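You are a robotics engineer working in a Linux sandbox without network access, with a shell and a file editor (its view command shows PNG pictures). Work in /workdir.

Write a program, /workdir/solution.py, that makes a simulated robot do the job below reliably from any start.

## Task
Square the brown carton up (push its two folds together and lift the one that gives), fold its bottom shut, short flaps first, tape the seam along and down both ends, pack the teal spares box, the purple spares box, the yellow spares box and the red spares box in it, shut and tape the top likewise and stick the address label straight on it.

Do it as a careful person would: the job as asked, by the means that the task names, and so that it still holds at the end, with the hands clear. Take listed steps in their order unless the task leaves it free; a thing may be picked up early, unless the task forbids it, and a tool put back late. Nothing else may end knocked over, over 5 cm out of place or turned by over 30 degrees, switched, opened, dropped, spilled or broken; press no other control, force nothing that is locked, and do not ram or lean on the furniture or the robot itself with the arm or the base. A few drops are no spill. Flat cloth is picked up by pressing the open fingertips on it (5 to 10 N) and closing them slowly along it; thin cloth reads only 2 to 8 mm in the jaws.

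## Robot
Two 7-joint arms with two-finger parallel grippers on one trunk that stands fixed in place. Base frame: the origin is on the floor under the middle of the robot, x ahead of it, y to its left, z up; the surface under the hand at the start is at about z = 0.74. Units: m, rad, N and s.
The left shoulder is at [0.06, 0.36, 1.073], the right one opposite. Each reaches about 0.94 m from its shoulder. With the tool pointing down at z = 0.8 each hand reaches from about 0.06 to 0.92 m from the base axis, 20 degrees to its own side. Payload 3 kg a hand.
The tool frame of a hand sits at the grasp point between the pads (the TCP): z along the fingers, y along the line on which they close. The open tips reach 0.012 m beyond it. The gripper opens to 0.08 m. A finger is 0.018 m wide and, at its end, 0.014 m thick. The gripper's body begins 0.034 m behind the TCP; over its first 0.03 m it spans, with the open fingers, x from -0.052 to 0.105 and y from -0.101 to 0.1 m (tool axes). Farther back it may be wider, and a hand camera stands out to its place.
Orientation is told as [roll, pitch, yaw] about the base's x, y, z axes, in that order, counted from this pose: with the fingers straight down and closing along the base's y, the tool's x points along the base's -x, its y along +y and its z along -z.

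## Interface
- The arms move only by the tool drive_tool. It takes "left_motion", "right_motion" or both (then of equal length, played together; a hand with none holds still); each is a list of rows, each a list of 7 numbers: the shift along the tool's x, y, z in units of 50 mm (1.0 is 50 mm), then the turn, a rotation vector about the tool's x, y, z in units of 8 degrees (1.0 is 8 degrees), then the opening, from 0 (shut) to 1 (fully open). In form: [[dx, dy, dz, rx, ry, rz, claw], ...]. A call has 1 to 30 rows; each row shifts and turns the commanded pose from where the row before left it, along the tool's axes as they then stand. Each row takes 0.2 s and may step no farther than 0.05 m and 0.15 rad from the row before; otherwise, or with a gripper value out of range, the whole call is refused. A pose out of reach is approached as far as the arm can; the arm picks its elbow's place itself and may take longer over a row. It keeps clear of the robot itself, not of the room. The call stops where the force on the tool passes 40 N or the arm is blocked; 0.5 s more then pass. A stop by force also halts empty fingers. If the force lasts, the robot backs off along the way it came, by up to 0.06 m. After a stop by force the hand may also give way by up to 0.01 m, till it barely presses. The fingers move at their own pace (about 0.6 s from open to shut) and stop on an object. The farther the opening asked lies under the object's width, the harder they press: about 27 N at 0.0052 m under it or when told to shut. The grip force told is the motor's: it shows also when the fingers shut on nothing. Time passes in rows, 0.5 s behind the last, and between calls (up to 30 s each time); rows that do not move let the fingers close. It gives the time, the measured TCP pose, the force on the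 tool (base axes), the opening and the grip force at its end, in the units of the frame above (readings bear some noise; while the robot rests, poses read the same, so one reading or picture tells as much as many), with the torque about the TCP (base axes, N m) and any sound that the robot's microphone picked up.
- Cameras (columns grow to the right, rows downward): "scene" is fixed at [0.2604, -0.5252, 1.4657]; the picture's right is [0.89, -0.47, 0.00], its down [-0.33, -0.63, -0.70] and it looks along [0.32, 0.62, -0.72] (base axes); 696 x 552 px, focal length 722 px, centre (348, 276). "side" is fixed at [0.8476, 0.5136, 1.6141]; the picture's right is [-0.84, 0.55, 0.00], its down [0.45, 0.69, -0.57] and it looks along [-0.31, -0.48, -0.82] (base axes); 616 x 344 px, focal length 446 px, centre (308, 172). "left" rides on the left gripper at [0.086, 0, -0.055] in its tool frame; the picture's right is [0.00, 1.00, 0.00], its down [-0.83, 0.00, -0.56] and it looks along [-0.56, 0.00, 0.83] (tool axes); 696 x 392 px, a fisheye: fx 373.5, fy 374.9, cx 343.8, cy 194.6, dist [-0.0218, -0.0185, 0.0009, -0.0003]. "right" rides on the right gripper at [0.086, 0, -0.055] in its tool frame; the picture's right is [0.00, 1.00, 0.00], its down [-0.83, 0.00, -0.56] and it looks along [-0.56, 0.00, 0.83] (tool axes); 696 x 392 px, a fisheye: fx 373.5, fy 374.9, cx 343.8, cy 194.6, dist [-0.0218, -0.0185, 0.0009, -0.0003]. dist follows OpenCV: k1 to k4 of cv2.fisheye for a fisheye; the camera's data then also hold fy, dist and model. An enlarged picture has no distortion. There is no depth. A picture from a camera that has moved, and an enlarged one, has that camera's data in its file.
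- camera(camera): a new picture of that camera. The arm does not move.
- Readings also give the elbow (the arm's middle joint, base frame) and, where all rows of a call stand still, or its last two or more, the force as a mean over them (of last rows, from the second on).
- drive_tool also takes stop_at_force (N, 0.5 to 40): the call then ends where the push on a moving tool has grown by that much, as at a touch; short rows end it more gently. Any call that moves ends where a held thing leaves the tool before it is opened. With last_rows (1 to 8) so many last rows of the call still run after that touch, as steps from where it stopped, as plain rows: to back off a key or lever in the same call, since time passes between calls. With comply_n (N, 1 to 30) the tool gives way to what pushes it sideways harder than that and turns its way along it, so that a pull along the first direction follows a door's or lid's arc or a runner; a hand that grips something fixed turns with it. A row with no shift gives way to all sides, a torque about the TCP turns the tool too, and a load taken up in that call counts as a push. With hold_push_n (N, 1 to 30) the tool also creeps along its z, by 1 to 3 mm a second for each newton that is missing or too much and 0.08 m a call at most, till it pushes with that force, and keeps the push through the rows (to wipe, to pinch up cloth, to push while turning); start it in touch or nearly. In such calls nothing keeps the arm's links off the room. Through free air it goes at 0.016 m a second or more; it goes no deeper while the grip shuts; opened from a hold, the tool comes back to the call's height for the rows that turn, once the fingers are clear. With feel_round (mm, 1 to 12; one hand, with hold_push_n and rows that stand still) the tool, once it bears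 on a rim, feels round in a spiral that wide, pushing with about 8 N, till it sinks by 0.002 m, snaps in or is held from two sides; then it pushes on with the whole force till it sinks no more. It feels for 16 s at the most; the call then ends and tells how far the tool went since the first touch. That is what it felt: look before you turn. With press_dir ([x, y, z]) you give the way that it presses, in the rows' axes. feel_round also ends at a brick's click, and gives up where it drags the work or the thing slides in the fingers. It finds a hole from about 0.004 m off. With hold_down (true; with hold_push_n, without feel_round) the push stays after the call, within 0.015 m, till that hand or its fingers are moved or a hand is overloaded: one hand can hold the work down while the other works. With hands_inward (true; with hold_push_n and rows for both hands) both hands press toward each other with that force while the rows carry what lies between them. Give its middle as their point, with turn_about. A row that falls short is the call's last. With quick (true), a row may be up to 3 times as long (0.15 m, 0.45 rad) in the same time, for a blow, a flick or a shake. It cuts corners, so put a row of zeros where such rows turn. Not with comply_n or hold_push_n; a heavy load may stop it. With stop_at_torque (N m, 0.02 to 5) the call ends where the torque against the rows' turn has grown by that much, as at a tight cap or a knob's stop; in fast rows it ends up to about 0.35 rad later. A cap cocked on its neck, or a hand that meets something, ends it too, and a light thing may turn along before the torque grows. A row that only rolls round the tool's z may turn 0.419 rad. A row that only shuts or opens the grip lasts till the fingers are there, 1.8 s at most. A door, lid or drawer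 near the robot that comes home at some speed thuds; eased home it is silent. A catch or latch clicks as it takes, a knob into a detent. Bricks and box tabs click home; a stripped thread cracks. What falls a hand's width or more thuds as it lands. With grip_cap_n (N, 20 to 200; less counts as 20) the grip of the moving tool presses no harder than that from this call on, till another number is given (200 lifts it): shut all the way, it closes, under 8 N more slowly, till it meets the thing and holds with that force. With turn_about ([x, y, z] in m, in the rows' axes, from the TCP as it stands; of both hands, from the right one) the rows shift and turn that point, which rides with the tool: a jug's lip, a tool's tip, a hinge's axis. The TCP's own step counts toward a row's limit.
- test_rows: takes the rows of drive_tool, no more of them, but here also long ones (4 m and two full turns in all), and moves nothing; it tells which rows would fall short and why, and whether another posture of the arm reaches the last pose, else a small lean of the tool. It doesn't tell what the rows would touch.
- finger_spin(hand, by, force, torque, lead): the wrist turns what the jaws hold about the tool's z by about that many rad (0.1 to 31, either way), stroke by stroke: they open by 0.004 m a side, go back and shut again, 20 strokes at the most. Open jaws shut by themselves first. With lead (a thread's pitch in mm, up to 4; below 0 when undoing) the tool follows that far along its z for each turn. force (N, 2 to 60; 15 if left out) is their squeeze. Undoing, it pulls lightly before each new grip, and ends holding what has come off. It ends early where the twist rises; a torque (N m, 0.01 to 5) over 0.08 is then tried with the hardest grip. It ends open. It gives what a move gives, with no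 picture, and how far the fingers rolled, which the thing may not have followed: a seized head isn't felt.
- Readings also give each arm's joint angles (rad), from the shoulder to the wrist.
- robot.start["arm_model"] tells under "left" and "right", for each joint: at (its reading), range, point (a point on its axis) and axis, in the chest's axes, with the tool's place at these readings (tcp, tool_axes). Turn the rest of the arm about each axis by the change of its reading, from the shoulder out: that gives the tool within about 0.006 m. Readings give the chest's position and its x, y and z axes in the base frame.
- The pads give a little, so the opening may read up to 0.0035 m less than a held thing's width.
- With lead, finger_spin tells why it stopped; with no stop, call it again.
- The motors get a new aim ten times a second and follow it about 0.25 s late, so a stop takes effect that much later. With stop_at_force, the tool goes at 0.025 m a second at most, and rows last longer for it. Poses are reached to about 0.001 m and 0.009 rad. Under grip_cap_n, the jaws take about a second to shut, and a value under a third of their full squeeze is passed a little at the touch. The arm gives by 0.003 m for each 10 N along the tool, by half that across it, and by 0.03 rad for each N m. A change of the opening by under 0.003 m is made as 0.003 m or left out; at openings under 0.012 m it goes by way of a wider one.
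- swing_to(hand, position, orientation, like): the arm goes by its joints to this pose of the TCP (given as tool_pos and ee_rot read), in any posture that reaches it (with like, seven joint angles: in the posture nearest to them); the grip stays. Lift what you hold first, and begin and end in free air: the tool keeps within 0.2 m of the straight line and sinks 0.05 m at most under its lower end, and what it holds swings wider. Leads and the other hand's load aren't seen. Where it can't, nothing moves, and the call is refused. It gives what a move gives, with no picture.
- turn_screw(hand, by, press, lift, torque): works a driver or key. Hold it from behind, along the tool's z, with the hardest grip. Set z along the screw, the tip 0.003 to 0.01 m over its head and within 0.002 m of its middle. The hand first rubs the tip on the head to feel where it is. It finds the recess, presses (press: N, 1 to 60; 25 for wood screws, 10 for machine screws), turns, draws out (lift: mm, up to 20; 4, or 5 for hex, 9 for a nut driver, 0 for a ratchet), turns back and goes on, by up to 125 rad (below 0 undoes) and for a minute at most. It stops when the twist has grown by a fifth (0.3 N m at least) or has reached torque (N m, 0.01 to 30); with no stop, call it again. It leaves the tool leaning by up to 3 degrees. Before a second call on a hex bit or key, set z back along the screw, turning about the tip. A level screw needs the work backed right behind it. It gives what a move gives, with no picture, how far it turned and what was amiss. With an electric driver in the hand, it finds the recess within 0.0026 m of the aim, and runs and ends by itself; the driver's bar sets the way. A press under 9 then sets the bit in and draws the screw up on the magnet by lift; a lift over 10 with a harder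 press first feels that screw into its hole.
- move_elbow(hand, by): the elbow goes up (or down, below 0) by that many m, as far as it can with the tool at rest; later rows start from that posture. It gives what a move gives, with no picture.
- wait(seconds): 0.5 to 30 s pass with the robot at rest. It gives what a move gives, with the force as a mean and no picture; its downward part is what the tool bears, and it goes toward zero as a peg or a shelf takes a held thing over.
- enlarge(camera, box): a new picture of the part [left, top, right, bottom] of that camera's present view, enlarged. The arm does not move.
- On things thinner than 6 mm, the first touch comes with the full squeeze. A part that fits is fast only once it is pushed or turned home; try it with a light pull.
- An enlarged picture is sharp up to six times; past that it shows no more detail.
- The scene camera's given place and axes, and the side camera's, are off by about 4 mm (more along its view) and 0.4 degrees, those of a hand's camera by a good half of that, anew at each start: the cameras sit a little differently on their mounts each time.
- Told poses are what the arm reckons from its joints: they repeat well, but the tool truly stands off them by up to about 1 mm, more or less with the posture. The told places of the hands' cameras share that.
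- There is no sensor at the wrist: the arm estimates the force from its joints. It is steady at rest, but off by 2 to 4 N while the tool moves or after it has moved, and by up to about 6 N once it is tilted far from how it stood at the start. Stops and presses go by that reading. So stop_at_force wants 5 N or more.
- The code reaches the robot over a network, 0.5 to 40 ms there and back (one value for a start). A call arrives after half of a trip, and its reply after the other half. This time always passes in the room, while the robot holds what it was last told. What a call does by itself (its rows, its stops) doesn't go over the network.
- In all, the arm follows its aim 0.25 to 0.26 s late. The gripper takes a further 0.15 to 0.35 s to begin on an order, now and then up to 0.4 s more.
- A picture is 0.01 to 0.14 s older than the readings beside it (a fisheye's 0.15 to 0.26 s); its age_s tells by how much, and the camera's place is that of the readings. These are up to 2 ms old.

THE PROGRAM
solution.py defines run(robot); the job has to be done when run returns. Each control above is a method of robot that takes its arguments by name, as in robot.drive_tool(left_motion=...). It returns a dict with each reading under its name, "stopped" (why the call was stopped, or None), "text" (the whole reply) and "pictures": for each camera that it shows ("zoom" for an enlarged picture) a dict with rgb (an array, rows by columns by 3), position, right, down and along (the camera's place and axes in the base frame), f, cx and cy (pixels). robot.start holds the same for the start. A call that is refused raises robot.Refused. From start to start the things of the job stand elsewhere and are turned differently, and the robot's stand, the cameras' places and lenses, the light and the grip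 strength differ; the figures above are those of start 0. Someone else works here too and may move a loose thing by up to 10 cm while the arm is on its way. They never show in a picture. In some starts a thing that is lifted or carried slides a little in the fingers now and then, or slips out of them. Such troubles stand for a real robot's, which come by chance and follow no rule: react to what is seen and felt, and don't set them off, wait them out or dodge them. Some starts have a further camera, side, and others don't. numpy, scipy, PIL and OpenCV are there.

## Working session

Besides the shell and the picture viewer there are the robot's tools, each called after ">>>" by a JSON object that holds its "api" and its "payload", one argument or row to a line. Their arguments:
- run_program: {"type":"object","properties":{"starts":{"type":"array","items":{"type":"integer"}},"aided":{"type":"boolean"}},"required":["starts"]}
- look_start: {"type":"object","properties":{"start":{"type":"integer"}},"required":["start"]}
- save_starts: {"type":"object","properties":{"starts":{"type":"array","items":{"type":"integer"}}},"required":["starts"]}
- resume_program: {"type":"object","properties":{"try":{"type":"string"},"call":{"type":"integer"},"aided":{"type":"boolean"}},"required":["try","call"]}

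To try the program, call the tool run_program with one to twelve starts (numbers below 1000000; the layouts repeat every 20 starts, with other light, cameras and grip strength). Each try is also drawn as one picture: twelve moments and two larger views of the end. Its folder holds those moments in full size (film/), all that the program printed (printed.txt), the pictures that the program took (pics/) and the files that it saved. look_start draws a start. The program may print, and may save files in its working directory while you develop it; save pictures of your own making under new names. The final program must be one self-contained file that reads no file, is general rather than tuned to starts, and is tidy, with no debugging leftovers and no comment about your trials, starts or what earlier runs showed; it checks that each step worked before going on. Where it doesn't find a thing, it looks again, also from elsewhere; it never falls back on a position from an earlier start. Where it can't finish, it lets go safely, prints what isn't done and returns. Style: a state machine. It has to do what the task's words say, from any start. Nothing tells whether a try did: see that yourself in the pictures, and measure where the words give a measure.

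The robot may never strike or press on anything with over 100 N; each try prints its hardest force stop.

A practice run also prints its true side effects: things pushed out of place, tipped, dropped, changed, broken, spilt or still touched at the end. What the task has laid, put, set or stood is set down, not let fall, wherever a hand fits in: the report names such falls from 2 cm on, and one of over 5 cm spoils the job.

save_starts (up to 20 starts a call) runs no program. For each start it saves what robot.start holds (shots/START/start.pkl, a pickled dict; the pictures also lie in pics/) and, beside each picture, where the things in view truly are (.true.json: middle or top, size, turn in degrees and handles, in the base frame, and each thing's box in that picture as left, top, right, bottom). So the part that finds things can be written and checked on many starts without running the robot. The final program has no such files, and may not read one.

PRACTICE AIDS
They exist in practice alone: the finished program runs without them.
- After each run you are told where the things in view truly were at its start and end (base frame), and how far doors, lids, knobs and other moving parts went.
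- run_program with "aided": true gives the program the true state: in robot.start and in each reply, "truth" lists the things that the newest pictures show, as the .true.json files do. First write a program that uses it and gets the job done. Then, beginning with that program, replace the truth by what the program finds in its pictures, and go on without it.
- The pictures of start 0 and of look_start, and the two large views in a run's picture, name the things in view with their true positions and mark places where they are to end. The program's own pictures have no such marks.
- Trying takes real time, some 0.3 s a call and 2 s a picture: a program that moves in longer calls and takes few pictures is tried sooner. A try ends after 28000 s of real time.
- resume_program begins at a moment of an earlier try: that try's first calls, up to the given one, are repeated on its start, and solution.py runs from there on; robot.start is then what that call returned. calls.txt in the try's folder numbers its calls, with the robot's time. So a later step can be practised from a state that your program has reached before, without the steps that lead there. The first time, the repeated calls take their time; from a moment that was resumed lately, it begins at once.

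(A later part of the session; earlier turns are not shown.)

>>> {"api": "run_program", "payload": {
  "starts": [28,25,29,34,35,36,39,21,22,23,33,37],
  "aided": true
}}

```text
start 28: the program ran to its end; ended at 1308 s after 619 calls; force stops 0; side effects: none; picture: runs/093_start28/film.png
truly, at the start (base frame, m): teal spares box middle [0.579, 0.383, 0.76], turned -154.0 degrees; brown carton inside top [0.572, 0.166, 0.823], turned -99.0 degrees; purple spares box middle [0.432, 0.288, 0.761], turned 72.0 degrees; yellow spares box middle [0.478, 0.367, 0.756], turned 162.0 degrees; red spares box middle [0.516, 0.542, 0.752], turned -123.0 degrees; address label middle [0.698, 0.419, 0.815], turned -102.0 degrees; brown carton back top flap middle [0.681, -0.013, 0.751], turned to 0.0 degrees (shut 90.0, open 0.0); brown carton back wall middle [0.591, 0.001, 0.751], turned to 178.0 degrees (shut 90.0, open 0.0); brown carton right top flap middle [0.672, -0.042, 0.745], turned to -0.0 degrees (shut 90.0, open 0.0); brown carton right wall middle [0.586, -0.028, 0.745], turned to 2.0 degrees (shut 90.0, open 0.0); brown carton front top flap middle [0.706, 0.145, 0.742], turned to 0.0 degrees (shut 90.0, open 0.0); brown carton back bottom flap middle [0.501, 0.016, 0.751], turned to 0.0 degrees (shut 90.0, open 0.0); carton leaflet middle [0.892, 0.074, 0.873], turned -100.0 degrees; brown carton left top flap middle [0.707, 0.175, 0.748], turned to 0.0 degrees (shut 90.0, open 0.0); brown carton left wall middle [0.621, 0.189, 0.748], turned to 2.0 degrees (shut 90.0, open 0.0); brown carton right bottom flap middle [0.5, -0.014, 0.745], turned to -0.0 degrees (shut 90.0, open 0.0)
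truly, at the end (base frame, m): brown carton middle [0.494, -0.016, 0.792], turned 29.0 degrees; teal spares box middle [0.555, -0.117, 0.764], turned -151.0 degrees; brown carton inside top [0.534, -0.088, 0.748], turned 29.0 degrees; address label middle [0.523, -0.049, 0.845], turned -61.0 degrees; brown carton back top flap middle [0.557, -0.122, 0.843], turned to 90.0 degrees (shut 90.0, open 0.0); brown carton left top flap middle [0.473, -0.121, 0.838], turned to 92.4 degrees (shut 90.0, open 0.0); red tape gun middle [0.575, -0.308, 0.769], turned 21.0 degrees; brown carton back wall middle [0.577, -0.157, 0.792], turned to 91.3 degrees (shut 90.0, open 0.0); brown carton front top flap middle [0.513, -0.052, 0.843], turned to 90.3 degrees (shut 90.0, open 0.0); brown carton left wall middle [0.438, -0.141, 0.792], turned to 88.7 degrees (shut 90.0, open 0.0); brown carton right top flap middle [0.598, -0.053, 0.838], turned to 91.6 degrees (shut 90.0, open 0.0); label feeder middle [0.724, 0.414, 0.777], turned -102.0 degrees; brown carton back bottom flap middle [0.557, -0.122, 0.742], turned to 90.0 degrees (shut 90.0, open 0.0); brown carton left bottom flap middle [0.472, -0.121, 0.748], turned to 93.9 degrees (shut 90.0, open 0.0); brown carton right wall middle [0.633, -0.032, 0.792], turned to 88.7 degrees (shut 90.0, open 0.0); brown carton front bottom flap middle [0.514, -0.052, 0.742], turned to 90.0 degrees (shut 90.0, open 0.0)
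truly, parts that move: brown carton back top flap turns from 90 (shut) to 0 (open) degrees: 0 at the start, -36.2 to 90.4 on the way, 90 at the end; brown carton back wall turns from 90 (shut) to 0 (open) degrees: 178 at the start, 45 to 178 on the way, 91.3 at the end; brown carton right top flap turns from 90 (shut) to 0 (open) degrees: -0 at the start, -0 to 150.6 on the way, 91.6 at the end; brown carton right wall turns from 90 (shut) to 0 (open) degrees: 2 at the start, 2 to 135 on the way, 88.7 at the end; brown carton front top flap turns from 90 (shut) to 0 (open) degrees: 0 at the start, -34.6 to 90.4 on the way, 90.3 at the end; brown carton back bottom flap turns from 90 (shut) to 0 (open) degrees: 0 at the start, -28 to 90.4 on the way, 90 at the end; brown carton left top flap turns from 90 (shut) to 0 (open) degrees: 0 at the start, 0 to 151.8 on the way, 92.4 at the end; brown carton left wall turns from 90 (shut) to 0 (open) degrees: 2 at the start, 2 to 135 on the way, 88.7 at the end

start 25: the program ran to its end; ended at 1124 s after 518 calls; force stops 0; side effects: none; picture: runs/093_start25/film.png
truly, at the start (base frame, m): brown carton middle [0.524, 0.04, 0.742], turned -69.0 degrees; teal spares box middle [0.629, 0.349, 0.76], turned -138.0 degrees; brown carton inside top [0.483, 0.024, 0.823], turned -69.0 degrees; purple spares box middle [0.593, 0.245, 0.761], turned 67.0 degrees; yellow spares box middle [0.462, 0.233, 0.756], turned -22.0 degrees; red spares box middle [0.491, 0.346, 0.752], turned -132.0 degrees; address label middle [0.703, 0.205, 0.815], turned -102.0 degrees; brown carton back top flap middle [0.667, -0.077, 0.751], turned to 0.0 degrees (shut 90.0, open 0.0); brown carton right top flap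 middle [0.674, -0.106, 0.745], turned to -0.0 degrees (shut 90.0, open 0.0); brown carton back wall middle [0.582, -0.109, 0.751], turned to 178.0 degrees (shut 90.0, open 0.0); brown carton right wall middle [0.593, -0.138, 0.745], turned to 2.0 degrees (shut 90.0, open 0.0); brown carton back bottom flap middle [0.497, -0.142, 0.751], turned to 0.0 degrees (shut 90.0, open 0.0); brown carton right bottom flap middle [0.511, -0.169, 0.745], turned to -0.0 degrees (shut 90.0, open 0.0); carton leaflet middle [0.898, -0.21, 0.873], turned -98.0 degrees; brown carton front top flap middle [0.61, 0.073, 0.742], turned to 0.0 degrees (shut 90.0, open 0.0); brown carton left top flap middle [0.595, 0.099, 0.748], turned to 0.0 degrees (shut 90.0, open 0.0)
truly, at the end (base frame, m): brown carton middle [0.49, -0.02, 0.792], turned 30.0 degrees; teal spares box middle [0.553, -0.123, 0.763], turned -150.0 degrees; brown carton inside top [0.531, -0.091, 0.748], turned 30.0 degrees; yellow spares box middle [0.55, -0.119, 0.799], turned -60.0 degrees; address label middle [0.519, -0.051, 0.845], turned -60.0 degrees; brown carton back top flap middle [0.555, -0.125, 0.843], turned to 90.2 degrees (shut 90.0, open 0.0); brown carton left top flap middle [0.47, -0.125, 0.839], turned to 90.4 degrees (shut 90.0, open 0.0); brown carton back wall middle [0.575, -0.161, 0.792], turned to 91.7 degrees (shut 90.0, open 0.0); brown carton front top flap middle [0.51, -0.056, 0.843], turned to 90.3 degrees (shut 90.0, open 0.0); brown carton left wall middle [0.435, -0.146, 0.792], turned to 88.3 degrees (shut 90.0, open 0.0); red tape gun middle [0.584, -0.445, 0.769], turned 11.0 degrees; brown carton right top flap middle [0.595, -0.056, 0.835], turned to 96.1 degrees (shut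 90.0, open 0.0); label feeder middle [0.729, 0.199, 0.777], turned -102.0 degrees; brown carton left bottom flap middle [0.47, -0.125, 0.749], turned to 94.3 degrees (shut 90.0, open 0.0); brown carton back bottom flap middle [0.555, -0.125, 0.742], turned to 90.0 degrees (shut 90.0, open 0.0); brown carton right wall middle [0.63, -0.035, 0.792], turned to 88.3 degrees (shut 90.0, open 0.0)
truly, parts that move: brown carton back top flap turns from 90 (shut) to 0 (open) degrees: 0 at the start, -35.2 to 90.5 on the way, 90.2 at the end; brown carton right top flap turns from 90 (shut) to 0 (open) degrees: -0 at the start, -0 to 157.8 on the way, 96.1 at the end; brown carton back wall turns from 90 (shut) to 0 (open) degrees: 178 at the start, 45 to 178 on the way, 91.7 at the end; brown carton right wall turns from 90 (shut) to 0 (open) degrees: 2 at the start, 2 to 135 on the way, 88.3 at the end; brown carton back bottom flap turns from 90 (shut) to 0 (open) degrees: 0 at the start, -27.9 to 90.5 on the way, 90 at the end; brown carton right bottom flap turns from 90 (shut) to 0 (open) degrees: -0 at the start, -0 to 145.7 on the way, 89.7 at the end; brown carton front top flap turns from 90 (shut) to 0 (open) degrees: 0 at the start, -34.7 to 90.4 on the way, 90.3 at the end; brown carton left top flap turns from 90 (shut) to 0 (open) degrees: 0 at the start, 0 to 147.2 on the way, 90.4 at the end

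start 29: the program ran to its end; ended at 814 s after 397 calls; force stops 0; side effects: none; picture: runs/093_start29/film.png
truly, at the start (base frame, m): brown carton middle [0.483, -0.061, 0.742], turned -90.0 degrees; teal spares box middle [0.356, 0.342, 0.76], turned -24.0 degrees; brown carton inside top [0.439, -0.061, 0.823], turned -90.0 degrees; purple spares box middle [0.37, 0.115, 0.761], turned -103.0 degrees; yellow spares box middle [0.444, 0.243, 0.756], turned 66.0 degrees; red spares box middle [0.545, 0.331, 0.752], turned 161.0 degrees; address label middle [0.556, 0.165, 0.815], turned -78.0 degrees; carton leaflet middle [0.824, -0.178, 0.873], turned -91.0 degrees; brown carton back top flap middle [0.574, -0.222, 0.751], turned to 0.0 degrees (shut 90.0, open 0.0); brown carton right top flap middle [0.57, -0.252, 0.745], turned to -0.0 degrees (shut 90.0, open 0.0); label feeder middle [0.582, 0.17, 0.777], turned -78.0 degrees; brown carton front top flap middle [0.575, -0.062, 0.742], turned to 0.0 degrees (shut 90.0, open 0.0); brown carton left top flap middle [0.571, -0.032, 0.748], turned to 0.0 degrees (shut 90.0, open 0.0); brown carton back wall middle [0.482, -0.221, 0.751], turned to 178.0 degrees (shut 90.0, open 0.0); brown carton right wall middle [0.482, -0.252, 0.745], turned to 2.0 degrees (shut 90.0, open 0.0); brown carton left wall middle [0.484, -0.031, 0.748], turned to 2.0 degrees (shut 90.0, open 0.0)
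truly, at the end (base frame, m): brown carton middle [0.442, -0.076, 0.792], turned 27.0 degrees; teal spares box middle [0.356, 0.342, 0.76], turned -24.0 degrees; brown carton inside top [0.48, -0.149, 0.748], turned 27.0 degrees; purple spares box middle [0.37, 0.115, 0.761], turned -103.0 degrees; yellow spares box middle [0.444, 0.243, 0.756], turned 66.0 degrees; red spares box middle [0.545, 0.331, 0.752], turned 161.0 degrees; address label middle [0.556, 0.165, 0.815], turned -78.0 degrees; brown carton back top flap middle [0.525, -0.229, 0.882], turned to -14.7 degrees (shut 90.0, open 0.0); brown carton left top flap middle [0.382, -0.199, 0.88], turned to 0.0 degrees (shut 90.0, open 0.0); brown carton right top flap middle [0.581, -0.097, 0.88], turned to 0.1 degrees (shut 90.0, open 0.0); brown carton back wall middle [0.521, -0.22, 0.792], turned to 91.4 degrees (shut 90.0, open 0.0); brown carton front top flap middle [0.438, -0.067, 0.882], turned to -14.2 degrees (shut 90.0, open 0.0); label feeder middle [0.582, 0.17, 0.777], turned -78.0 degrees; brown carton left wall middle [0.382, -0.199, 0.792], turned to 88.6 degrees (shut 90.0, open 0.0); red tape gun middle [0.545, -0.451, 0.769], turned 14.0 degrees; brown carton right wall middle [0.581, -0.097, 0.792], turned to 88.6 degrees (shut 90.0, open 0.0)
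truly, parts that move: brown carton back top flap turns from 90 (shut) to 0 (open) degrees: 0 at the start, -35.6 to 1.4 on the way, -14.7 at the end; brown carton right top flap turns from 90 (shut) to 0 (open) degrees: -0 at the start, -0 to 0.1 on the way, 0.1 at the end; brown carton front top flap turns from 90 (shut) to 0 (open) degrees: 0 at the start, -34.3 to 0.9 on the way, -14.2 at the end; brown carton left top flap turns from 90 (shut) to 0 (open) degrees: 0 at the start, 0 to 0.1 on the way, 0 at the end; brown carton back wall turns from 90 (shut) to 0 (open) degrees: 178 at the start, 45 to 178 on the way, 91.4 at the end; brown carton right wall turns from 90 (shut) to 0 (open) degrees: 2 at the start, 2 to 135 on the way, 88.6 at the end; brown carton left wall turns from 90 (shut) to 0 (open) degrees: 2 at the start, 2 to 135 on the way, 88.6 at the end; brown carton right bottom flap turns from 90 (shut) to 0 (open) degrees: -0 at the start, -0 to 143.8 on the way, 90.9 at the end
pack: stopped in row 17 (left hand): the arm was blocked (forearm on something outside); the commanded pose is now the measured one
pack: stopped in row 17 (left hand): the arm was blocked (forearm on something outside); the commanded pose is now the measured one
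pack: stopped in row 17 (left hand): the arm was blocked (forearm on something outside); the commanded pose is now the measured one
pack: stopped in row 17 (left hand): the arm was blocked (forearm on something outside); the commanded pose is now the measured one
pack: stopped in row 17 (left hand): the arm was blocked (forearm on something outside); the commanded pose is now the measured one
pack: stopped in row 17 (left hand): the arm was blocked (forearm on something outside); the commanded pose is now the measured one
pack: stopped in row 17 (left hand): the arm was blocked; the commanded pose is now the measured one
Not done: pack the boxes, fold its top shut, tape its top, stick the label on

start 34: the program ran to its end; ended at 1218 s after 568 calls; force stops 0; side effects: none; picture: runs/093_start34/film.png
truly, at the start (base frame, m): brown carton middle [0.584, -0.072, 0.742], turned -94.0 degrees; teal spares box middle [0.648, 0.22, 0.76], turned 70.0 degrees; brown carton inside top [0.539, -0.069, 0.823], turned -94.0 degrees; purple spares box middle [0.491, 0.34, 0.761], turned 167.0 degrees; yellow spares box middle [0.599, 0.09, 0.756], turned -180.0 degrees; red spares box middle [0.523, 0.227, 0.752], turned -98.0 degrees; address label middle [0.779, 0.226, 0.815], turned -120.0 degrees; brown carton back bottom flap middle [0.481, -0.225, 0.751], turned to 0.0 degrees (shut 90.0, open 0.0); brown carton back wall middle [0.572, -0.232, 0.751], turned to 178.0 degrees (shut 90.0, open 0.0); brown carton front bottom flap middle [0.493, -0.065, 0.742], turned to 0.0 degrees (shut 90.0, open 0.0); brown carton left bottom flap middle [0.499, -0.036, 0.748], turned to 0.0 degrees (shut 90.0, open 0.0); brown carton left wall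 middle [0.586, -0.042, 0.748], turned to 2.0 degrees (shut 90.0, open 0.0); brown carton back top flap middle [0.663, -0.239, 0.751], turned to 0.0 degrees (shut 90.0, open 0.0); brown carton front top flap middle [0.675, -0.079, 0.742], turned to 0.0 degrees (shut 90.0, open 0.0); brown carton left top flap middle [0.673, -0.049, 0.748], turned to 0.0 degrees (shut 90.0, open 0.0); red tape gun middle [0.602, -0.436, 0.769], turned 30.0 degrees
truly, at the end (base frame, m): brown carton middle [0.486, -0.023, 0.792], turned 29.0 degrees; brown carton inside top [0.525, -0.094, 0.748], turned 29.0 degrees; purple spares box middle [0.508, -0.06, 0.764], turned 29.0 degrees; yellow spares box middle [0.545, -0.122, 0.799], turned -61.0 degrees; address label middle [0.517, -0.053, 0.845], turned -62.0 degrees; brown carton back top flap middle [0.55, -0.128, 0.843], turned to 90.1 degrees (shut 90.0, open 0.0); brown carton left top flap middle [0.465, -0.127, 0.839], turned to 90.3 degrees (shut 90.0, open 0.0); brown carton back wall middle [0.569, -0.164, 0.792], turned to 91.9 degrees (shut 90.0, open 0.0); brown carton front top flap middle [0.506, -0.058, 0.843], turned to 90.3 degrees (shut 90.0, open 0.0); red tape gun middle [0.596, -0.436, 0.769], turned 33.0 degrees; brown carton left wall middle [0.43, -0.147, 0.792], turned to 88.1 degrees (shut 90.0, open 0.0); brown carton right top flap middle [0.591, -0.06, 0.836], turned to 95.0 degrees (shut 90.0, open 0.0); brown carton back bottom flap middle [0.55, -0.128, 0.742], turned to 90.0 degrees (shut 90.0, open 0.0); brown carton left bottom flap middle [0.465, -0.127, 0.745], turned to 89.7 degrees (shut 90.0, open 0.0); brown carton right wall middle [0.626, -0.039, 0.792], turned to 88.1 degrees (shut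 90.0, open 0.0); label feeder middle [0.801, 0.213, 0.777], turned -120.0 degrees
truly, parts that move: brown carton back bottom flap turns from 90 (shut) to 0 (open) degrees: 0 at the start, -26.5 to 90.4 on the way, 90 at the end; brown carton back wall turns from 90 (shut) to 0 (open) degrees: 178 at the start, 45 to 178 on the way, 91.9 at the end; brown carton front bottom flap turns from 90 (shut) to 0 (open) degrees: 0 at the start, -27.4 to 90.4 on the way, 90 at the end; brown carton left bottom flap turns from 90 (shut) to 0 (open) degrees: 0 at the start, 0 to 152.4 on the way, 89.7 at the end; brown carton left wall turns from 90 (shut) to 0 (open) degrees: 2 at the start, 2 to 135 on the way, 88.1 at the end; brown carton back top flap turns from 90 (shut) to 0 (open) degrees: 0 at the start, -36.2 to 90.5 on the way, 90.1 at the end; brown carton front top flap turns from 90 (shut) to 0 (open) degrees: 0 at the start, -34.1 to 90.4 on the way, 90.3 at the end; brown carton left top flap turns from 90 (shut) to 0 (open) degrees: 0 at the start, 0 to 148.3 on the way, 90.3 at the end

start 35: the program ran to its end; ended at 1270 s after 593 calls; force stops 0; side effects: none; picture: runs/093_start35/film.png
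truly, at the start (base frame, m): brown carton middle [0.628, -0.054, 0.742], turned -79.0 degrees; teal spares box middle [0.542, 0.125, 0.76], turned -9.0 degrees; brown carton inside top [0.584, -0.063, 0.823], turned -79.0 degrees; purple spares box middle [0.576, 0.247, 0.761], turned -177.0 degrees; yellow spares box middle [0.466, 0.272, 0.756], turned 155.0 degrees; red spares box middle [0.587, 0.341, 0.752], turned 156.0 degrees; address label middle [0.669, 0.212, 0.815], turned -83.0 degrees; brown carton left bottom flap middle [0.536, -0.041, 0.748], turned to 0.0 degrees (shut 90.0, open 0.0); brown carton front bottom flap middle [0.538, -0.071, 0.742], turned to 0.0 degrees (shut 90.0, open 0.0); brown carton back bottom flap middle [0.567, -0.228, 0.751], turned to 0.0 degrees (shut 90.0, open 0.0); brown carton left wall middle [0.622, -0.025, 0.748], turned to 2.0 degrees (shut 90.0, open 0.0); brown carton right bottom flap middle [0.576, -0.257, 0.745], turned to -0.0 degrees (shut 90.0, open 0.0); brown carton back wall middle [0.657, -0.212, 0.751], turned to 178.0 degrees (shut 90.0, open 0.0); label feeder middle [0.695, 0.215, 0.777], turned -83.0 degrees; brown carton left top flap middle [0.708, -0.009, 0.748], turned to 0.0 degrees (shut 90.0, open 0.0); brown carton front top flap middle [0.718, -0.038, 0.742], turned to 0.0 degrees (shut 90.0, open 0.0)
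truly, at the end (base frame, m): brown carton middle [0.492, -0.02, 0.792], turned 28.0 degrees; teal spares box middle [0.552, -0.124, 0.764], turned 28.0 degrees; brown carton inside top [0.531, -0.092, 0.748], turned 28.0 degrees; yellow spares box middle [0.552, -0.122, 0.799], turned 119.0 degrees; address label middle [0.519, -0.054, 0.845], turned -61.0 degrees; brown carton back top flap middle [0.556, -0.125, 0.843], turned to 90.0 degrees (shut 90.0, open 0.0); brown carton left top flap middle [0.47, -0.123, 0.836], turned to 94.5 degrees (shut 90.0, open 0.0); brown carton back wall middle [0.575, -0.161, 0.792], turned to 92.4 degrees (shut 90.0, open 0.0); red tape gun middle [0.611, -0.386, 0.769], turned 1.0 degrees; brown carton front top flap middle [0.511, -0.056, 0.843], turned to 90.3 degrees (shut 90.0, open 0.0); brown carton left wall middle [0.435, -0.144, 0.792], turned to 87.6 degrees (shut 90.0, open 0.0); brown carton right top flap middle [0.597, -0.058, 0.839], turned to 90.1 degrees (shut 90.0, open 0.0); label feeder middle [0.695, 0.215, 0.777], turned -83.0 degrees; brown carton back bottom flap middle [0.556, -0.125, 0.742], turned to 90.0 degrees (shut 90.0, open 0.0); brown carton left bottom flap middle [0.47, -0.123, 0.745], turned to 89.7 degrees (shut 90.0, open 0.0); brown carton right wall middle [0.632, -0.037, 0.792], turned to 87.6 degrees (shut 90.0, open 0.0)
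truly, parts that move: brown carton left bottom flap turns from 90 (shut) to 0 (open) degrees: 0 at the start, 0 to 152.7 on the way, 89.7 at the end; brown carton front bottom flap turns from 90 (shut) to 0 (open) degrees: 0 at the start, -27 to 90.4 on the way, 90 at the end; brown carton back bottom flap turns from 90 (shut) to 0 (open) degrees: 0 at the start, -28.2 to 90.4 on the way, 90 at the end; brown carton left wall turns from 90 (shut) to 0 (open) degrees: 2 at the start, 2 to 135 on the way, 87.6 at the end; brown carton right bottom flap turns from 90 (shut) to 0 (open) degrees: -0 at the start, -0 to 154.9 on the way, 90.8 at the end; brown carton back wall turns from 90 (shut) to 0 (open) degrees: 178 at the start, 45 to 178 on the way, 92.4 at the end; brown carton left top flap turns from 90 (shut) to 0 (open) degrees: 0 at the start, 0 to 155.2 on the way, 94.5 at the end; brown carton front top flap turns from 90 (shut) to 0 (open) degrees: 0 at the start, -33.6 to 90.4 on the way, 90.3 at the end

start 36: the program ran to its end; ended at 435 s after 300 calls; force stops 0; side effects: none; picture: runs/093_start36/film.png
truly, at the start (base frame, m): brown carton middle [0.532, 0.017, 0.742], turned -105.0 degrees; teal spares box middle [0.409, 0.221, 0.76], turned 33.0 degrees; brown carton inside top [0.489, 0.028, 0.823], turned -105.0 degrees; purple spares box middle [0.704, 0.185, 0.761], turned 112.0 degrees; yellow spares box middle [0.517, 0.383, 0.756], turned -110.0 degrees; red spares box middle [0.543, 0.266, 0.752], turned 31.0 degrees; address label middle [0.635, 0.328, 0.815], turned -94.0 degrees; brown carton back top flap middle [0.58, -0.161, 0.751], turned to 0.0 degrees (shut 90.0, open 0.0); brown carton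 back wall middle [0.491, -0.138, 0.751], turned to 178.0 degrees (shut 90.0, open 0.0); brown carton right top flap middle [0.568, -0.189, 0.745], turned to -0.0 degrees (shut 90.0, open 0.0); brown carton front top flap middle [0.62, -0.006, 0.742], turned to 0.0 degrees (shut 90.0, open 0.0); brown carton right wall middle [0.484, -0.167, 0.745], turned to 2.0 degrees (shut 90.0, open 0.0); brown carton left top flap middle [0.624, 0.024, 0.748], turned to 0.0 degrees (shut 90.0, open 0.0); brown carton left wall middle [0.539, 0.046, 0.748], turned to 2.0 degrees (shut 90.0, open 0.0); label feeder middle [0.661, 0.326, 0.777], turned -94.0 degrees; brown carton back bottom flap middle [0.403, -0.115, 0.751], turned to 0.0 degrees (shut 90.0, open 0.0)
truly, at the end (base frame, m): brown carton middle [0.532, 0.017, 0.742], turned -105.0 degrees; teal spares box middle [0.409, 0.221, 0.76], turned 33.0 degrees; brown carton inside top [0.489, 0.028, 0.823], turned -105.0 degrees; purple spares box middle [0.734, 0.083, 0.763], turned 115.0 degrees; yellow spares box middle [0.517, 0.383, 0.756], turned -110.0 degrees; red spares box middle [0.543, 0.266, 0.752], turned 31.0 degrees; address label middle [0.635, 0.328, 0.815], turned -94.0 degrees; label feeder middle [0.661, 0.326, 0.777], turned -94.0 degrees; red tape gun middle [0.611, -0.392, 0.769], turned 19.0 degrees; brown carton right top flap middle [0.568, -0.189, 0.745], turned to -0.0 degrees (shut 90.0, open 0.0); brown carton back top flap middle [0.58, -0.161, 0.751], turned to 0.0 degrees (shut 90.0, open 0.0); brown carton right wall middle [0.484, -0.167, 0.745], turned to 2.0 degrees (shut 90.0, open 0.0); brown carton back wall middle [0.491, -0.138, 0.751], turned to 178.0 degrees (shut 90.0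, open 0.0); brown carton right bottom flap middle [0.399, -0.145, 0.745], turned to -0.0 degrees (shut 90.0, open 0.0); brown carton back bottom flap middle [0.403, -0.115, 0.751], turned to 0.0 degrees (shut 90.0, open 0.0); brown carton left bottom flap middle [0.455, 0.068, 0.748], turned to 0.0 degrees (shut 90.0, open 0.0)
truly, parts that move: brown carton back top flap turns from 90 (shut) to 0 (open) degrees: 0 at the start, 0 to 0 on the way, 0 at the end; brown carton back wall turns from 90 (shut) to 0 (open) degrees: 178 at the start, 178 to 178 on the way, 178 at the end; brown carton right top flap turns from 90 (shut) to 0 (open) degrees: -0 at the start, -0 to -0 on the way, -0 at the end; brown carton front top flap turns from 90 (shut) to 0 (open) degrees: 0 at the start, 0 to 0 on the way, 0 at the end; brown carton right wall turns from 90 (shut) to 0 (open) degrees: 2 at the start, 2 to 2 on the way, 2 at the end; brown carton left top flap turns from 90 (shut) to 0 (open) degrees: 0 at the start, 0 to 0 on the way, 0 at the end; brown carton left wall turns from 90 (shut) to 0 (open) degrees: 2 at the start, 2 to 2 on the way, 2 at the end; brown carton back bottom flap turns from 90 (shut) to 0 (open) degrees: 0 at the start, 0 to 0 on the way, 0 at the end
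clear: stopped in row 8 (left hand): the held thing left the tool; the commanded pose is now the measured one
clear: the fingers met something on the way down
clear: the fingers met something on the way down
clear: the fingers met something on the way down
clear: the fingers met something on the way down
clear: the fingers met something on the way down
clear: the fingers met something on the way down
clear: the fingers met something on the way down
clear: the fingers met something on the way down
clear: the fingers met something on the way down
clear: the fingers met something on the way down
clear: the fingers met something on the way down
clear: the fingers met something on the way down
clear: the fingers met something on the way down
clear: the fingers met something on the way down
clear: the fingers met something on the way down
clear: the fingers met something on the way down
Not done: square the carton up, fold its bottom shut, tape its bottom, pack the boxes, fold its top shut, tape its top, stick the label on

start 39: the program ran to its end; ended at 1127 s after 508 calls; force stops 0; side effects: none; picture: runs/093_start39/film.png
truly, at the start (base frame, m): brown carton middle [0.573, -0.035, 0.742], turned -90.0 degrees; teal spares box middle [0.604, 0.352, 0.76], turned 169.0 degrees; brown carton inside top [0.528, -0.035, 0.823], turned -90.0 degrees; purple spares box middle [0.569, 0.201, 0.761], turned 141.0 degrees; yellow spares box middle [0.436, 0.169, 0.756], turned 78.0 degrees; red spares box middle [0.763, 0.076, 0.752], turned 166.0 degrees; address label middle [0.73, 0.215, 0.815], turned -90.0 degrees; brown carton back wall middle [0.573, -0.195, 0.751], turned to 178.0 degrees (shut 90.0, open 0.0); brown carton back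 bottom flap middle [0.482, -0.195, 0.751], turned to 0.0 degrees (shut 90.0, open 0.0); brown carton right wall middle [0.573, -0.225, 0.745], turned to 2.0 degrees (shut 90.0, open 0.0); brown carton right bottom flap middle [0.486, -0.225, 0.745], turned to -0.0 degrees (shut 90.0, open 0.0); brown carton back top flap middle [0.664, -0.195, 0.751], turned to 0.0 degrees (shut 90.0, open 0.0); brown carton right top flap middle [0.66, -0.225, 0.745], turned to -0.0 degrees (shut 90.0, open 0.0); brown carton front bottom flap middle [0.482, -0.035, 0.742], turned to 0.0 degrees (shut 90.0, open 0.0); brown carton left wall middle [0.573, -0.005, 0.748], turned to 2.0 degrees (shut 90.0, open 0.0); brown carton left bottom flap middle [0.486, -0.005, 0.748], turned to 0.0 degrees (shut 90.0, open 0.0)
truly, at the end (base frame, m): brown carton middle [0.487, -0.021, 0.792], turned 28.0 degrees; teal spares box middle [0.544, -0.125, 0.763], turned -151.0 degrees; brown carton inside top [0.525, -0.093, 0.748], turned 28.0 degrees; purple spares box middle [0.508, -0.059, 0.764], turned -152.0 degrees; yellow spares box middle [0.543, -0.122, 0.799], turned 118.0 degrees; red spares box middle [0.507, -0.057, 0.798], turned -152.0 degrees; address label middle [0.517, -0.054, 0.845], turned -61.0 degrees; brown carton back top flap middle [0.547, -0.128, 0.843], turned to 90.3 degrees (shut 90.0, open 0.0); brown carton left top flap middle [0.464, -0.126, 0.838], turned to 91.1 degrees (shut 90.0, open 0.0); brown carton back wall middle [0.567, -0.164, 0.792], turned to 91.1 degrees (shut 90.0, open 0.0); brown carton front top flap middle [0.506, -0.057, 0.843], turned to 90.3 degrees (shut 90.0, open 0.0); brown carton left wall middle [0.428, -0.146, 0.792], turned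 to 88.9 degrees (shut 90.0, open 0.0); brown carton right top flap middle [0.59, -0.06, 0.834], turned to 96.9 degrees (shut 90.0, open 0.0); red tape gun middle [0.603, -0.437, 0.769], turned 11.0 degrees; brown carton back bottom flap middle [0.547, -0.128, 0.742], turned to 90.0 degrees (shut 90.0, open 0.0); label feeder middle [0.756, 0.215, 0.777], turned -90.0 degrees
truly, parts that move: brown carton back wall turns from 90 (shut) to 0 (open) degrees: 178 at the start, 45 to 178 on the way, 91.1 at the end; brown carton back bottom flap turns from 90 (shut) to 0 (open) degrees: 0 at the start, -28.3 to 90.5 on the way, 90 at the end; brown carton right wall turns from 90 (shut) to 0 (open) degrees: 2 at the start, 2 to 135 on the way, 88.9 at the end; brown carton right bottom flap turns from 90 (shut) to 0 (open) degrees: -0 at the start, -0 to 154.5 on the way, 90.5 at the end; brown carton back top flap turns from 90 (shut) to 0 (open) degrees: 0 at the start, -35.7 to 90.6 on the way, 90.3 at the end; brown carton right top flap turns from 90 (shut) to 0 (open) degrees: -0 at the start, -0 to 158.9 on the way, 96.9 at the end; brown carton front bottom flap turns from 90 (shut) to 0 (open) degrees: 0 at the start, -27.9 to 90.4 on the way, 90 at the end; brown carton left wall turns from 90 (shut) to 0 (open) degrees: 2 at the start, 2 to 135 on the way, 88.9 at the end

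start 21: the program ran to its end; ended at 1175 s after 548 calls; force stops 0; side effects: none; picture: runs/093_start21/film.png
truly, at the start (base frame, m): brown carton middle [0.577, -0.007, 0.742], turned -83.0 degrees; teal spares box middle [0.458, 0.153, 0.76], turned -83.0 degrees; brown carton inside top [0.533, -0.012, 0.823], turned -83.0 degrees; purple spares box middle [0.585, 0.186, 0.761], turned 115.0 degrees; yellow spares box middle [0.684, 0.206, 0.756], turned 177.0 degrees; red spares box middle [0.471, 0.288, 0.752], turned -43.0 degrees; address label middle [0.766, 0.226, 0.815], turned -88.0 degrees; brown carton back bottom flap middle [0.505, -0.176, 0.751], turned to 0.0 degrees (shut 90.0, open 0.0); brown carton back wall middle [0.596, -0.165, 0.751], turned to 178.0 degrees (shut 90.0, open 0.0); brown carton right bottom flap middle [0.513, -0.206, 0.745], turned to -0.0 degrees (shut 90.0, open 0.0); brown carton right wall middle [0.599, -0.196, 0.745], turned to 2.0 degrees (shut 90.0, open 0.0); brown carton back top flap middle [0.687, -0.155, 0.751], turned to 0.0 degrees (shut 90.0, open 0.0); brown carton right top flap middle [0.686, -0.185, 0.745], turned to -0.0 degrees (shut 90.0, open 0.0); brown carton front bottom flap middle [0.487, -0.017, 0.742], turned to 0.0 degrees (shut 90.0, open 0.0); brown carton left bottom flap middle [0.487, 0.013, 0.748], turned to 0.0 degrees (shut 90.0, open 0.0); brown carton left wall middle [0.574, 0.023, 0.748], turned to 2.0 degrees (shut 90.0, open 0.0)
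truly, at the end (base frame, m): brown carton middle [0.493, -0.02, 0.792], turned 28.0 degrees; teal spares box middle [0.552, -0.124, 0.764], turned -151.0 degrees; brown carton inside top [0.532, -0.092, 0.748], turned 28.0 degrees; purple spares box middle [0.515, -0.058, 0.764], turned 29.0 degrees; yellow spares box middle [0.551, -0.122, 0.799], turned 29.0 degrees; red spares box middle [0.514, -0.055, 0.798], turned -152.0 degrees; address label middle [0.524, -0.051, 0.845], turned -62.0 degrees; brown carton back top flap middle [0.554, -0.127, 0.843], turned to 90.0 degrees (shut 90.0, open 0.0); brown carton left top flap middle [0.47, -0.125, 0.836], turned to 94.0 degrees (shut 90.0, open 0.0); brown carton back wall middle [0.574, -0.163, 0.792], turned to 91.3 degrees (shut 90.0, open 0.0); brown carton front top flap middle [0.512, -0.056, 0.843], turned to 90.4 degrees (shut 90.0, open 0.0); brown carton left wall middle [0.435, -0.145, 0.792], turned to 88.7 degrees (shut 90.0, open 0.0); red tape gun middle [0.613, -0.418, 0.769], turned 14.0 degrees; brown carton right top flap middle [0.596, -0.059, 0.838], turned to 91.3 degrees (shut 90.0, open 0.0); brown carton back bottom flap middle [0.554, -0.127, 0.742], turned to 90.0 degrees (shut 90.0, open 0.0); brown carton left bottom flap middle [0.47, -0.125, 0.745], turned to 89.7 degrees (shut 90.0, open 0.0)
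truly, parts that move: brown carton back bottom flap turns from 90 (shut) to 0 (open) degrees: 0 at the start, -27 to 90.4 on the way, 90 at the end; brown carton back wall turns from 90 (shut) to 0 (open) degrees: 178 at the start, 45 to 178 on the way, 91.3 at the end; brown carton right bottom flap turns from 90 (shut) to 0 (open) degrees: -0 at the start, -0 to 147.1 on the way, 89.7 at the end; brown carton right wall turns from 90 (shut) to 0 (open) degrees: 2 at the start, 2 to 135 on the way, 88.7 at the end; brown carton back top flap turns from 90 (shut) to 0 (open) degrees: 0 at the start, -36.5 to 90.4 on the way, 90 at the end; brown carton right top flap turns from 90 (shut) to 0 (open) degrees: -0 at the start, -0 to 147.5 on the way, 91.3 at the end; brown carton front bottom flap turns from 90 (shut) to 0 (open) degrees: 0 at the start, -29.1 to 90.4 on the way, 90 at the end; brown carton left bottom flap turns from 90 (shut) to 0 (open) degrees: 0 at the start, 0 to 152.9 on the way, 89.7 at the end

start 22: the program ran to its end; ended at 1212 s after 561 calls; force stops 0; side effects: none; picture: runs/093_start22/film.png
truly, at the start (base frame, m): brown carton middle [0.623, -0.044, 0.742], turned -70.0 degrees; teal spares box middle [0.466, 0.112, 0.76], turned -63.0 degrees; brown carton inside top [0.581, -0.059, 0.823], turned -70.0 degrees; purple spares box middle [0.603, 0.148, 0.761], turned -128.0 degrees; yellow spares box middle [0.533, 0.342, 0.756], turned -135.0 degrees; red spares box middle [0.463, 0.211, 0.752], turned -95.0 degrees; address label middle [0.722, 0.169, 0.815], turned -73.0 degrees; brown carton back bottom flap middle [0.592, -0.225, 0.751], turned to 0.0 degrees (shut 90.0, open 0.0); brown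 carton right bottom flap middle [0.606, -0.252, 0.745], turned to -0.0 degrees (shut 90.0, open 0.0); brown carton back wall middle [0.678, -0.194, 0.751], turned to 178.0 degrees (shut 90.0, open 0.0); brown carton right wall middle [0.688, -0.222, 0.745], turned to 2.0 degrees (shut 90.0, open 0.0); brown carton front bottom flap middle [0.537, -0.075, 0.742], turned to 0.0 degrees (shut 90.0, open 0.0); brown carton back top flap middle [0.764, -0.162, 0.751], turned to 0.0 degrees (shut 90.0, open 0.0); brown carton left bottom flap middle [0.53, -0.046, 0.748], turned to 0.0 degrees (shut 90.0, open 0.0); red tape gun middle [0.661, -0.432, 0.769], turned 6.0 degrees; brown carton right top flap middle [0.77, -0.192, 0.745], turned to -0.0 degrees (shut 90.0, open 0.0)
truly, at the end (base frame, m): brown carton middle [0.489, -0.022, 0.792], turned 29.0 degrees; teal spares box middle [0.55, -0.124, 0.764], turned -150.0 degrees; brown carton inside top [0.529, -0.093, 0.748], turned 29.0 degrees; purple spares box middle [0.512, -0.058, 0.764], turned 30.0 degrees; yellow spares box middle [0.549, -0.122, 0.799], turned -150.0 degrees; red spares box middle [0.51, -0.056, 0.798], turned 30.0 degrees; address label middle [0.522, -0.053, 0.845], turned -61.0 degrees; brown carton back top flap middle [0.553, -0.127, 0.843], turned to 90.1 degrees (shut 90.0, open 0.0); brown carton left top flap middle [0.469, -0.126, 0.838], turned to 91.8 degrees (shut 90.0, open 0.0); brown carton back wall middle [0.573, -0.162, 0.792], turned to 91.7 degrees (shut 90.0, open 0.0); brown carton front top flap middle [0.509, -0.057, 0.843], turned to 90.3 degrees (shut 90.0, open 0.0); brown carton left wall middle [0.434, -0.147, 0.792], turned to 88.3 degrees (shut 90.0,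 open 0.0); brown carton right top flap middle [0.594, -0.058, 0.837], turned to 92.7 degrees (shut 90.0, open 0.0); red tape gun middle [0.661, -0.424, 0.769], turned 9.0 degrees; brown carton back bottom flap middle [0.553, -0.127, 0.742], turned to 90.0 degrees (shut 90.0, open 0.0); brown carton left bottom flap middle [0.469, -0.126, 0.749], turned to 94.4 degrees (shut 90.0, open 0.0)
truly, parts that move: brown carton back bottom flap turns from 90 (shut) to 0 (open) degrees: 0 at the start, -27.8 to 90.4 on the way, 90 at the end; brown carton right bottom flap turns from 90 (shut) to 0 (open) degrees: -0 at the start, -0 to 145.4 on the way, 89.7 at the end; brown carton back wall turns from 90 (shut) to 0 (open) degrees: 178 at the start, 45 to 178 on the way, 91.7 at the end; brown carton right wall turns from 90 (shut) to 0 (open) degrees: 2 at the start, 2 to 135 on the way, 88.3 at the end; brown carton front bottom flap turns from 90 (shut) to 0 (open) degrees: 0 at the start, -28.7 to 90.4 on the way, 90 at the end; brown carton back top flap turns from 90 (shut) to 0 (open) degrees: 0 at the start, -36.1 to 90.4 on the way, 90.1 at the end; brown carton left bottom flap turns from 90 (shut) to 0 (open) degrees: 0 at the start, 0 to 161.2 on the way, 94.4 at the end; brown carton right top flap turns from 90 (shut) to 0 (open) degrees: -0 at the start, -0 to 152.3 on the way, 92.7 at the end

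start 23: the program ran to its end; ended at 1129 s after 523 calls; force stops 0; side effects: none; picture: runs/093_start23/film.png
truly, at the start (base frame, m): brown carton middle [0.573, -0.035, 0.742], turned -90.0 degrees; teal spares box middle [0.443, 0.155, 0.76], turned 22.0 degrees; brown carton inside top [0.528, -0.035, 0.823], turned -90.0 degrees; purple spares box middle [0.586, 0.351, 0.761], turned 36.0 degrees; yellow spares box middle [0.432, 0.286, 0.756], turned 140.0 degrees; red spares box middle [0.776, 0.099, 0.752], turned 77.0 degrees; address label middle [0.73, 0.215, 0.815], turned -90.0 degrees; brown carton back top flap middle [0.664, -0.195, 0.751], turned to 0.0 degrees (shut 90.0, open 0.0); brown carton front top flap middle [0.664, -0.035, 0.742], turned to 0.0 degrees (shut 90.0, open 0.0); brown carton left top flap middle [0.66, -0.005, 0.748], turned to 0.0 degrees (shut 90.0, open 0.0); brown carton back wall middle [0.573, -0.195, 0.751], turned to 178.0 degrees (shut 90.0, open 0.0); brown carton right top flap middle [0.66, -0.225, 0.745], turned to -0.0 degrees (shut 90.0, open 0.0); brown carton left wall middle [0.573, -0.005, 0.748], turned to 2.0 degrees (shut 90.0, open 0.0); brown carton right wall middle [0.573, -0.225, 0.745], turned to 2.0 degrees (shut 90.0, open 0.0); brown carton back bottom flap middle [0.482, -0.195, 0.751], turned to 0.0 degrees (shut 90.0, open 0.0); brown carton front bottom flap middle [0.482, -0.035, 0.742], turned to 0.0 degrees (shut 90.0, open 0.0)
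truly, at the end (base frame, m): brown carton middle [0.483, -0.025, 0.792], turned 29.0 degrees; teal spares box middle [0.545, -0.127, 0.764], turned 30.0 degrees; brown carton inside top [0.524, -0.096, 0.748], turned 29.0 degrees; purple spares box middle [0.508, -0.062, 0.764], turned -151.0 degrees; red spares box middle [0.506, -0.06, 0.798], turned -150.0 degrees; address label middle [0.514, -0.058, 0.845], turned -61.0 degrees; brown carton back top flap middle [0.549, -0.129, 0.843], turned to 90.1 degrees (shut 90.0, open 0.0); brown carton left top flap middle [0.464, -0.129, 0.839], turned to 90.0 degrees (shut 90.0, open 0.0); brown carton back wall middle [0.569, -0.164, 0.792], turned to 92.4 degrees (shut 90.0, open 0.0); brown carton front top flap middle [0.503, -0.061, 0.843], turned to 90.3 degrees (shut 90.0, open 0.0); brown carton left wall middle [0.429, -0.15, 0.792], turned to 87.6 degrees (shut 90.0, open 0.0); brown carton right top flap middle [0.589, -0.061, 0.834], turned to 97.2 degrees (shut 90.0, open 0.0); red tape gun middle [0.603, -0.44, 0.769], turned 12.0 degrees; brown carton back bottom flap middle [0.549, -0.129, 0.742], turned to 90.0 degrees (shut 90.0, open 0.0); label feeder middle [0.756, 0.215, 0.777], turned -90.0 degrees; brown carton left bottom flap middle [0.464, -0.129, 0.746], turned to 90.7 degrees (shut 90.0, open 0.0)
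truly, parts that move: brown carton back top flap turns from 90 (shut) to 0 (open) degrees: 0 at the start, -35.4 to 90.4 on the way, 90.1 at the end; brown carton front top flap turns from 90 (shut) to 0 (open) degrees: 0 at the start, -35 to 90.3 on the way, 90.3 at the end; brown carton left top flap turns from 90 (shut) to 0 (open) degrees: 0 at the start, 0 to 145.5 on the way, 90 at the end; brown carton back wall turns from 90 (shut) to 0 (open) degrees: 178 at the start, 45 to 178 on the way, 92.4 at the end; brown carton right top flap turns from 90 (shut) to 0 (open) degrees: -0 at the start, -0 to 159.5 on the way, 97.2 at the end; brown carton left wall turns from 90 (shut) to 0 (open) degrees: 2 at the start, 2 to 135 on the way, 87.6 at the end; brown carton right wall turns from 90 (shut) to 0 (open) degrees: 2 at the start, 2 to 135 on the way, 87.6 at the end; brown carton back bottom flap turns from 90 (shut) to 0 (open) degrees: 0 at the start, -26.9 to 90.4 on the way, 90 at the end

start 33: the program ran to its end; ended at 1122 s after 515 calls; force stops 0; side effects: none; picture: runs/093_start33/film.png
truly, at the start (base frame, m): brown carton middle [0.599, 0.002, 0.742], turned -101.0 degrees; teal spares box middle [0.412, 0.175, 0.76], turned 93.0 degrees; brown carton inside top [0.555, 0.01, 0.823], turned -101.0 degrees; purple spares box middle [0.44, 0.251, 0.761], turned -81.0 degrees; yellow spares box middle [0.5, 0.331, 0.756], turned -92.0 degrees; red spares box middle [0.58, 0.325, 0.752], turned -149.0 degrees; address label middle [0.68, 0.215, 0.815], turned -90.0 degrees; brown carton back wall middle [0.569, -0.155, 0.751], turned to 178.0 degrees (shut 90.0, open 0.0); brown carton back top flap middle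 [0.659, -0.172, 0.751], turned to 0.0 degrees (shut 90.0, open 0.0); brown carton right wall middle [0.564, -0.185, 0.745], turned to 2.0 degrees (shut 90.0, open 0.0); brown carton right top flap middle [0.65, -0.201, 0.745], turned to -0.0 degrees (shut 90.0, open 0.0); brown carton back bottom flap middle [0.479, -0.138, 0.751], turned to 0.0 degrees (shut 90.0, open 0.0); brown carton right bottom flap middle [0.478, -0.169, 0.745], turned to -0.0 degrees (shut 90.0, open 0.0); brown carton left wall middle [0.604, 0.031, 0.748], turned to 2.0 degrees (shut 90.0, open 0.0); brown carton front top flap middle [0.689, -0.015, 0.742], turned to 0.0 degrees (shut 90.0, open 0.0); brown carton left top flap middle [0.69, 0.015, 0.748], turned to 0.0 degrees (shut 90.0, open 0.0)
truly, at the end (base frame, m): brown carton middle [0.493, -0.03, 0.792], turned 29.0 degrees; teal spares box middle [0.552, -0.132, 0.764], turned 27.0 degrees; brown carton inside top [0.532, -0.101, 0.748], turned 29.0 degrees; purple spares box middle [0.516, -0.064, 0.764], turned 29.0 degrees; yellow spares box middle [0.551, -0.132, 0.8], turned -152.0 degrees; red spares box middle [0.516, -0.064, 0.798], turned 29.0 degrees; address label middle [0.523, -0.061, 0.845], turned -61.0 degrees; brown carton back top flap middle [0.554, -0.136, 0.843], turned to 90.0 degrees (shut 90.0, open 0.0); brown carton left top flap middle [0.471, -0.134, 0.839], turned to 90.0 degrees (shut 90.0, open 0.0); brown carton back wall middle [0.574, -0.172, 0.792], turned to 91.0 degrees (shut 90.0, open 0.0); brown carton front top flap middle [0.512, -0.065, 0.843], turned to 90.2 degrees (shut 90.0, open 0.0); brown carton left wall middle [0.435, -0.155, 0.792], turned to 89.0 degrees (shut 90.0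, open 0.0); red tape gun middle [0.553, -0.439, 0.769], turned 12.0 degrees; brown carton right top flap middle [0.596, -0.067, 0.834], turned to 97.6 degrees (shut 90.0, open 0.0); label feeder middle [0.706, 0.215, 0.777], turned -90.0 degrees; brown carton back bottom flap middle [0.554, -0.136, 0.742], turned to 90.0 degrees (shut 90.0, open 0.0)
truly, parts that move: brown carton back wall turns from 90 (shut) to 0 (open) degrees: 178 at the start, 45 to 178 on the way, 91 at the end; brown carton back top flap turns from 90 (shut) to 0 (open) degrees: 0 at the start, -36.7 to 90.3 on the way, 90 at the end; brown carton right wall turns from 90 (shut) to 0 (open) degrees: 2 at the start, 2 to 135 on the way, 89 at the end; brown carton right top flap turns from 90 (shut) to 0 (open) degrees: -0 at the start, -0 to 160.2 on the way, 97.6 at the end; brown carton back bottom flap turns from 90 (shut) to 0 (open) degrees: 0 at the start, -27.2 to 90.4 on the way, 90 at the end; brown carton right bottom flap turns from 90 (shut) to 0 (open) degrees: -0 at the start, -0 to 154 on the way, 90.2 at the end; brown carton left wall turns from 90 (shut) to 0 (open) degrees: 2 at the start, 2 to 135 on the way, 89 at the end; brown carton front top flap turns from 90 (shut) to 0 (open) degrees: 0 at the start, -35 to 90.3 on the way, 90.2 at the end

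start 37: the program ran to its end; ended at 1191 s after 549 calls; force stops 0; side effects: none; picture: runs/093_start37/film.png
truly, at the start (base frame, m): brown carton middle [0.506, -0.001, 0.742], turned -75.0 degrees; teal spares box middle [0.488, 0.217, 0.76], turned -95.0 degrees; brown carton inside top [0.463, -0.013, 0.823], turned -75.0 degrees; purple spares box middle [0.624, 0.308, 0.761], turned 30.0 degrees; yellow spares box middle [0.491, 0.318, 0.756], turned 179.0 degrees; red spares box middle [0.711, 0.107, 0.752], turned -155.0 degrees; address label middle [0.749, 0.238, 0.815], turned -83.0 degrees; brown carton back wall middle [0.546, -0.156, 0.751], turned to 178.0 degrees (shut 90.0, open 0.0); brown carton back top flap middle [0.634, -0.133, 0.751], turned to 0.0 degrees (shut 90.0, open 0.0); brown carton back bottom flap middle [0.458, -0.179, 0.751], turned to 0.0 degrees (shut 90.0, open 0.0); brown carton front top flap middle [0.594, 0.021, 0.742], turned to 0.0 degrees (shut 90.0, open 0.0); brown carton left top flap middle [0.583, 0.05, 0.748], turned to 0.0 degrees (shut 90.0, open 0.0); brown carton left wall middle [0.498, 0.028, 0.748], turned to 2.0 degrees (shut 90.0, open 0.0); brown carton front bottom flap middle [0.418, -0.024, 0.742], turned to 0.0 degrees (shut 90.0, open 0.0); brown carton left bottom flap middle [0.414, 0.006, 0.748], turned to 0.0 degrees (shut 90.0, open 0.0); carton leaflet middle [0.915, -0.067, 0.873], turned -95.0 degrees
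truly, at the end (base frame, m): brown carton middle [0.489, -0.021, 0.792], turned 29.0 degrees; teal spares box middle [0.551, -0.122, 0.764], turned -150.0 degrees; brown carton inside top [0.529, -0.092, 0.748], turned 29.0 degrees; purple spares box middle [0.513, -0.056, 0.764], turned -151.0 degrees; yellow spares box middle [0.551, -0.122, 0.8], turned -150.0 degrees; red spares box middle [0.513, -0.055, 0.798], turned 29.0 degrees; address label middle [0.52, -0.053, 0.845], turned -61.0 degrees; brown carton back top flap middle [0.553, -0.126, 0.843], turned to 90.2 degrees (shut 90.0, open 0.0); brown carton left top flap middle [0.468, -0.125, 0.839], turned to 90.0 degrees (shut 90.0, open 0.0); brown carton back wall middle [0.573, -0.161, 0.792], turned to 91.8 degrees (shut 90.0, open 0.0); brown carton front top flap middle [0.509, -0.056, 0.843], turned to 90.3 degrees (shut 90.0, open 0.0); brown carton left wall middle [0.433, -0.146, 0.792], turned to 88.2 degrees (shut 90.0, open 0.0); brown carton right top flap middle [0.594, -0.057, 0.835], turned to 95.5 degrees (shut 90.0, open 0.0); brown carton back bottom flap middle [0.553, -0.126, 0.742], turned to 90.0 degrees (shut 90.0, open 0.0); brown carton left bottom flap middle [0.468, -0.125, 0.749], turned to 94.4 degrees (shut 90.0, open 0.0); label feeder middle [0.775, 0.242, 0.777], turned -84.0 degrees
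truly, parts that move: brown carton back wall turns from 90 (shut) to 0 (open) degrees: 178 at the start, 45 to 178 on the way, 91.8 at the end; brown carton back top flap turns from 90 (shut) to 0 (open) degrees: 0 at the start, -36.5 to 90.5 on the way, 90.2 at the end; brown carton back bottom flap turns from 90 (shut) to 0 (open) degrees: 0 at the start, -28 to 90.4 on the way, 90 at the end; brown carton front top flap turns from 90 (shut) to 0 (open) degrees: 0 at the start, -35.9 to 90.4 on the way, 90.3 at the end; brown carton left top flap turns from 90 (shut) to 0 (open) degrees: 0 at the start, 0 to 147.4 on the way, 90 at the end; brown carton left wall turns from 90 (shut) to 0 (open) degrees: 2 at the start, 2 to 135 on the way, 88.2 at the end; brown carton front bottom flap turns from 90 (shut) to 0 (open) degrees: 0 at the start, -29.1 to 90.5 on the way, 90 at the end; brown carton left bottom flap turns from 90 (shut) to 0 (open) degrees: 0 at the start, 0 to 161.2 on the way, 94.4 at the end
pack: the fingers met something on the way down
```

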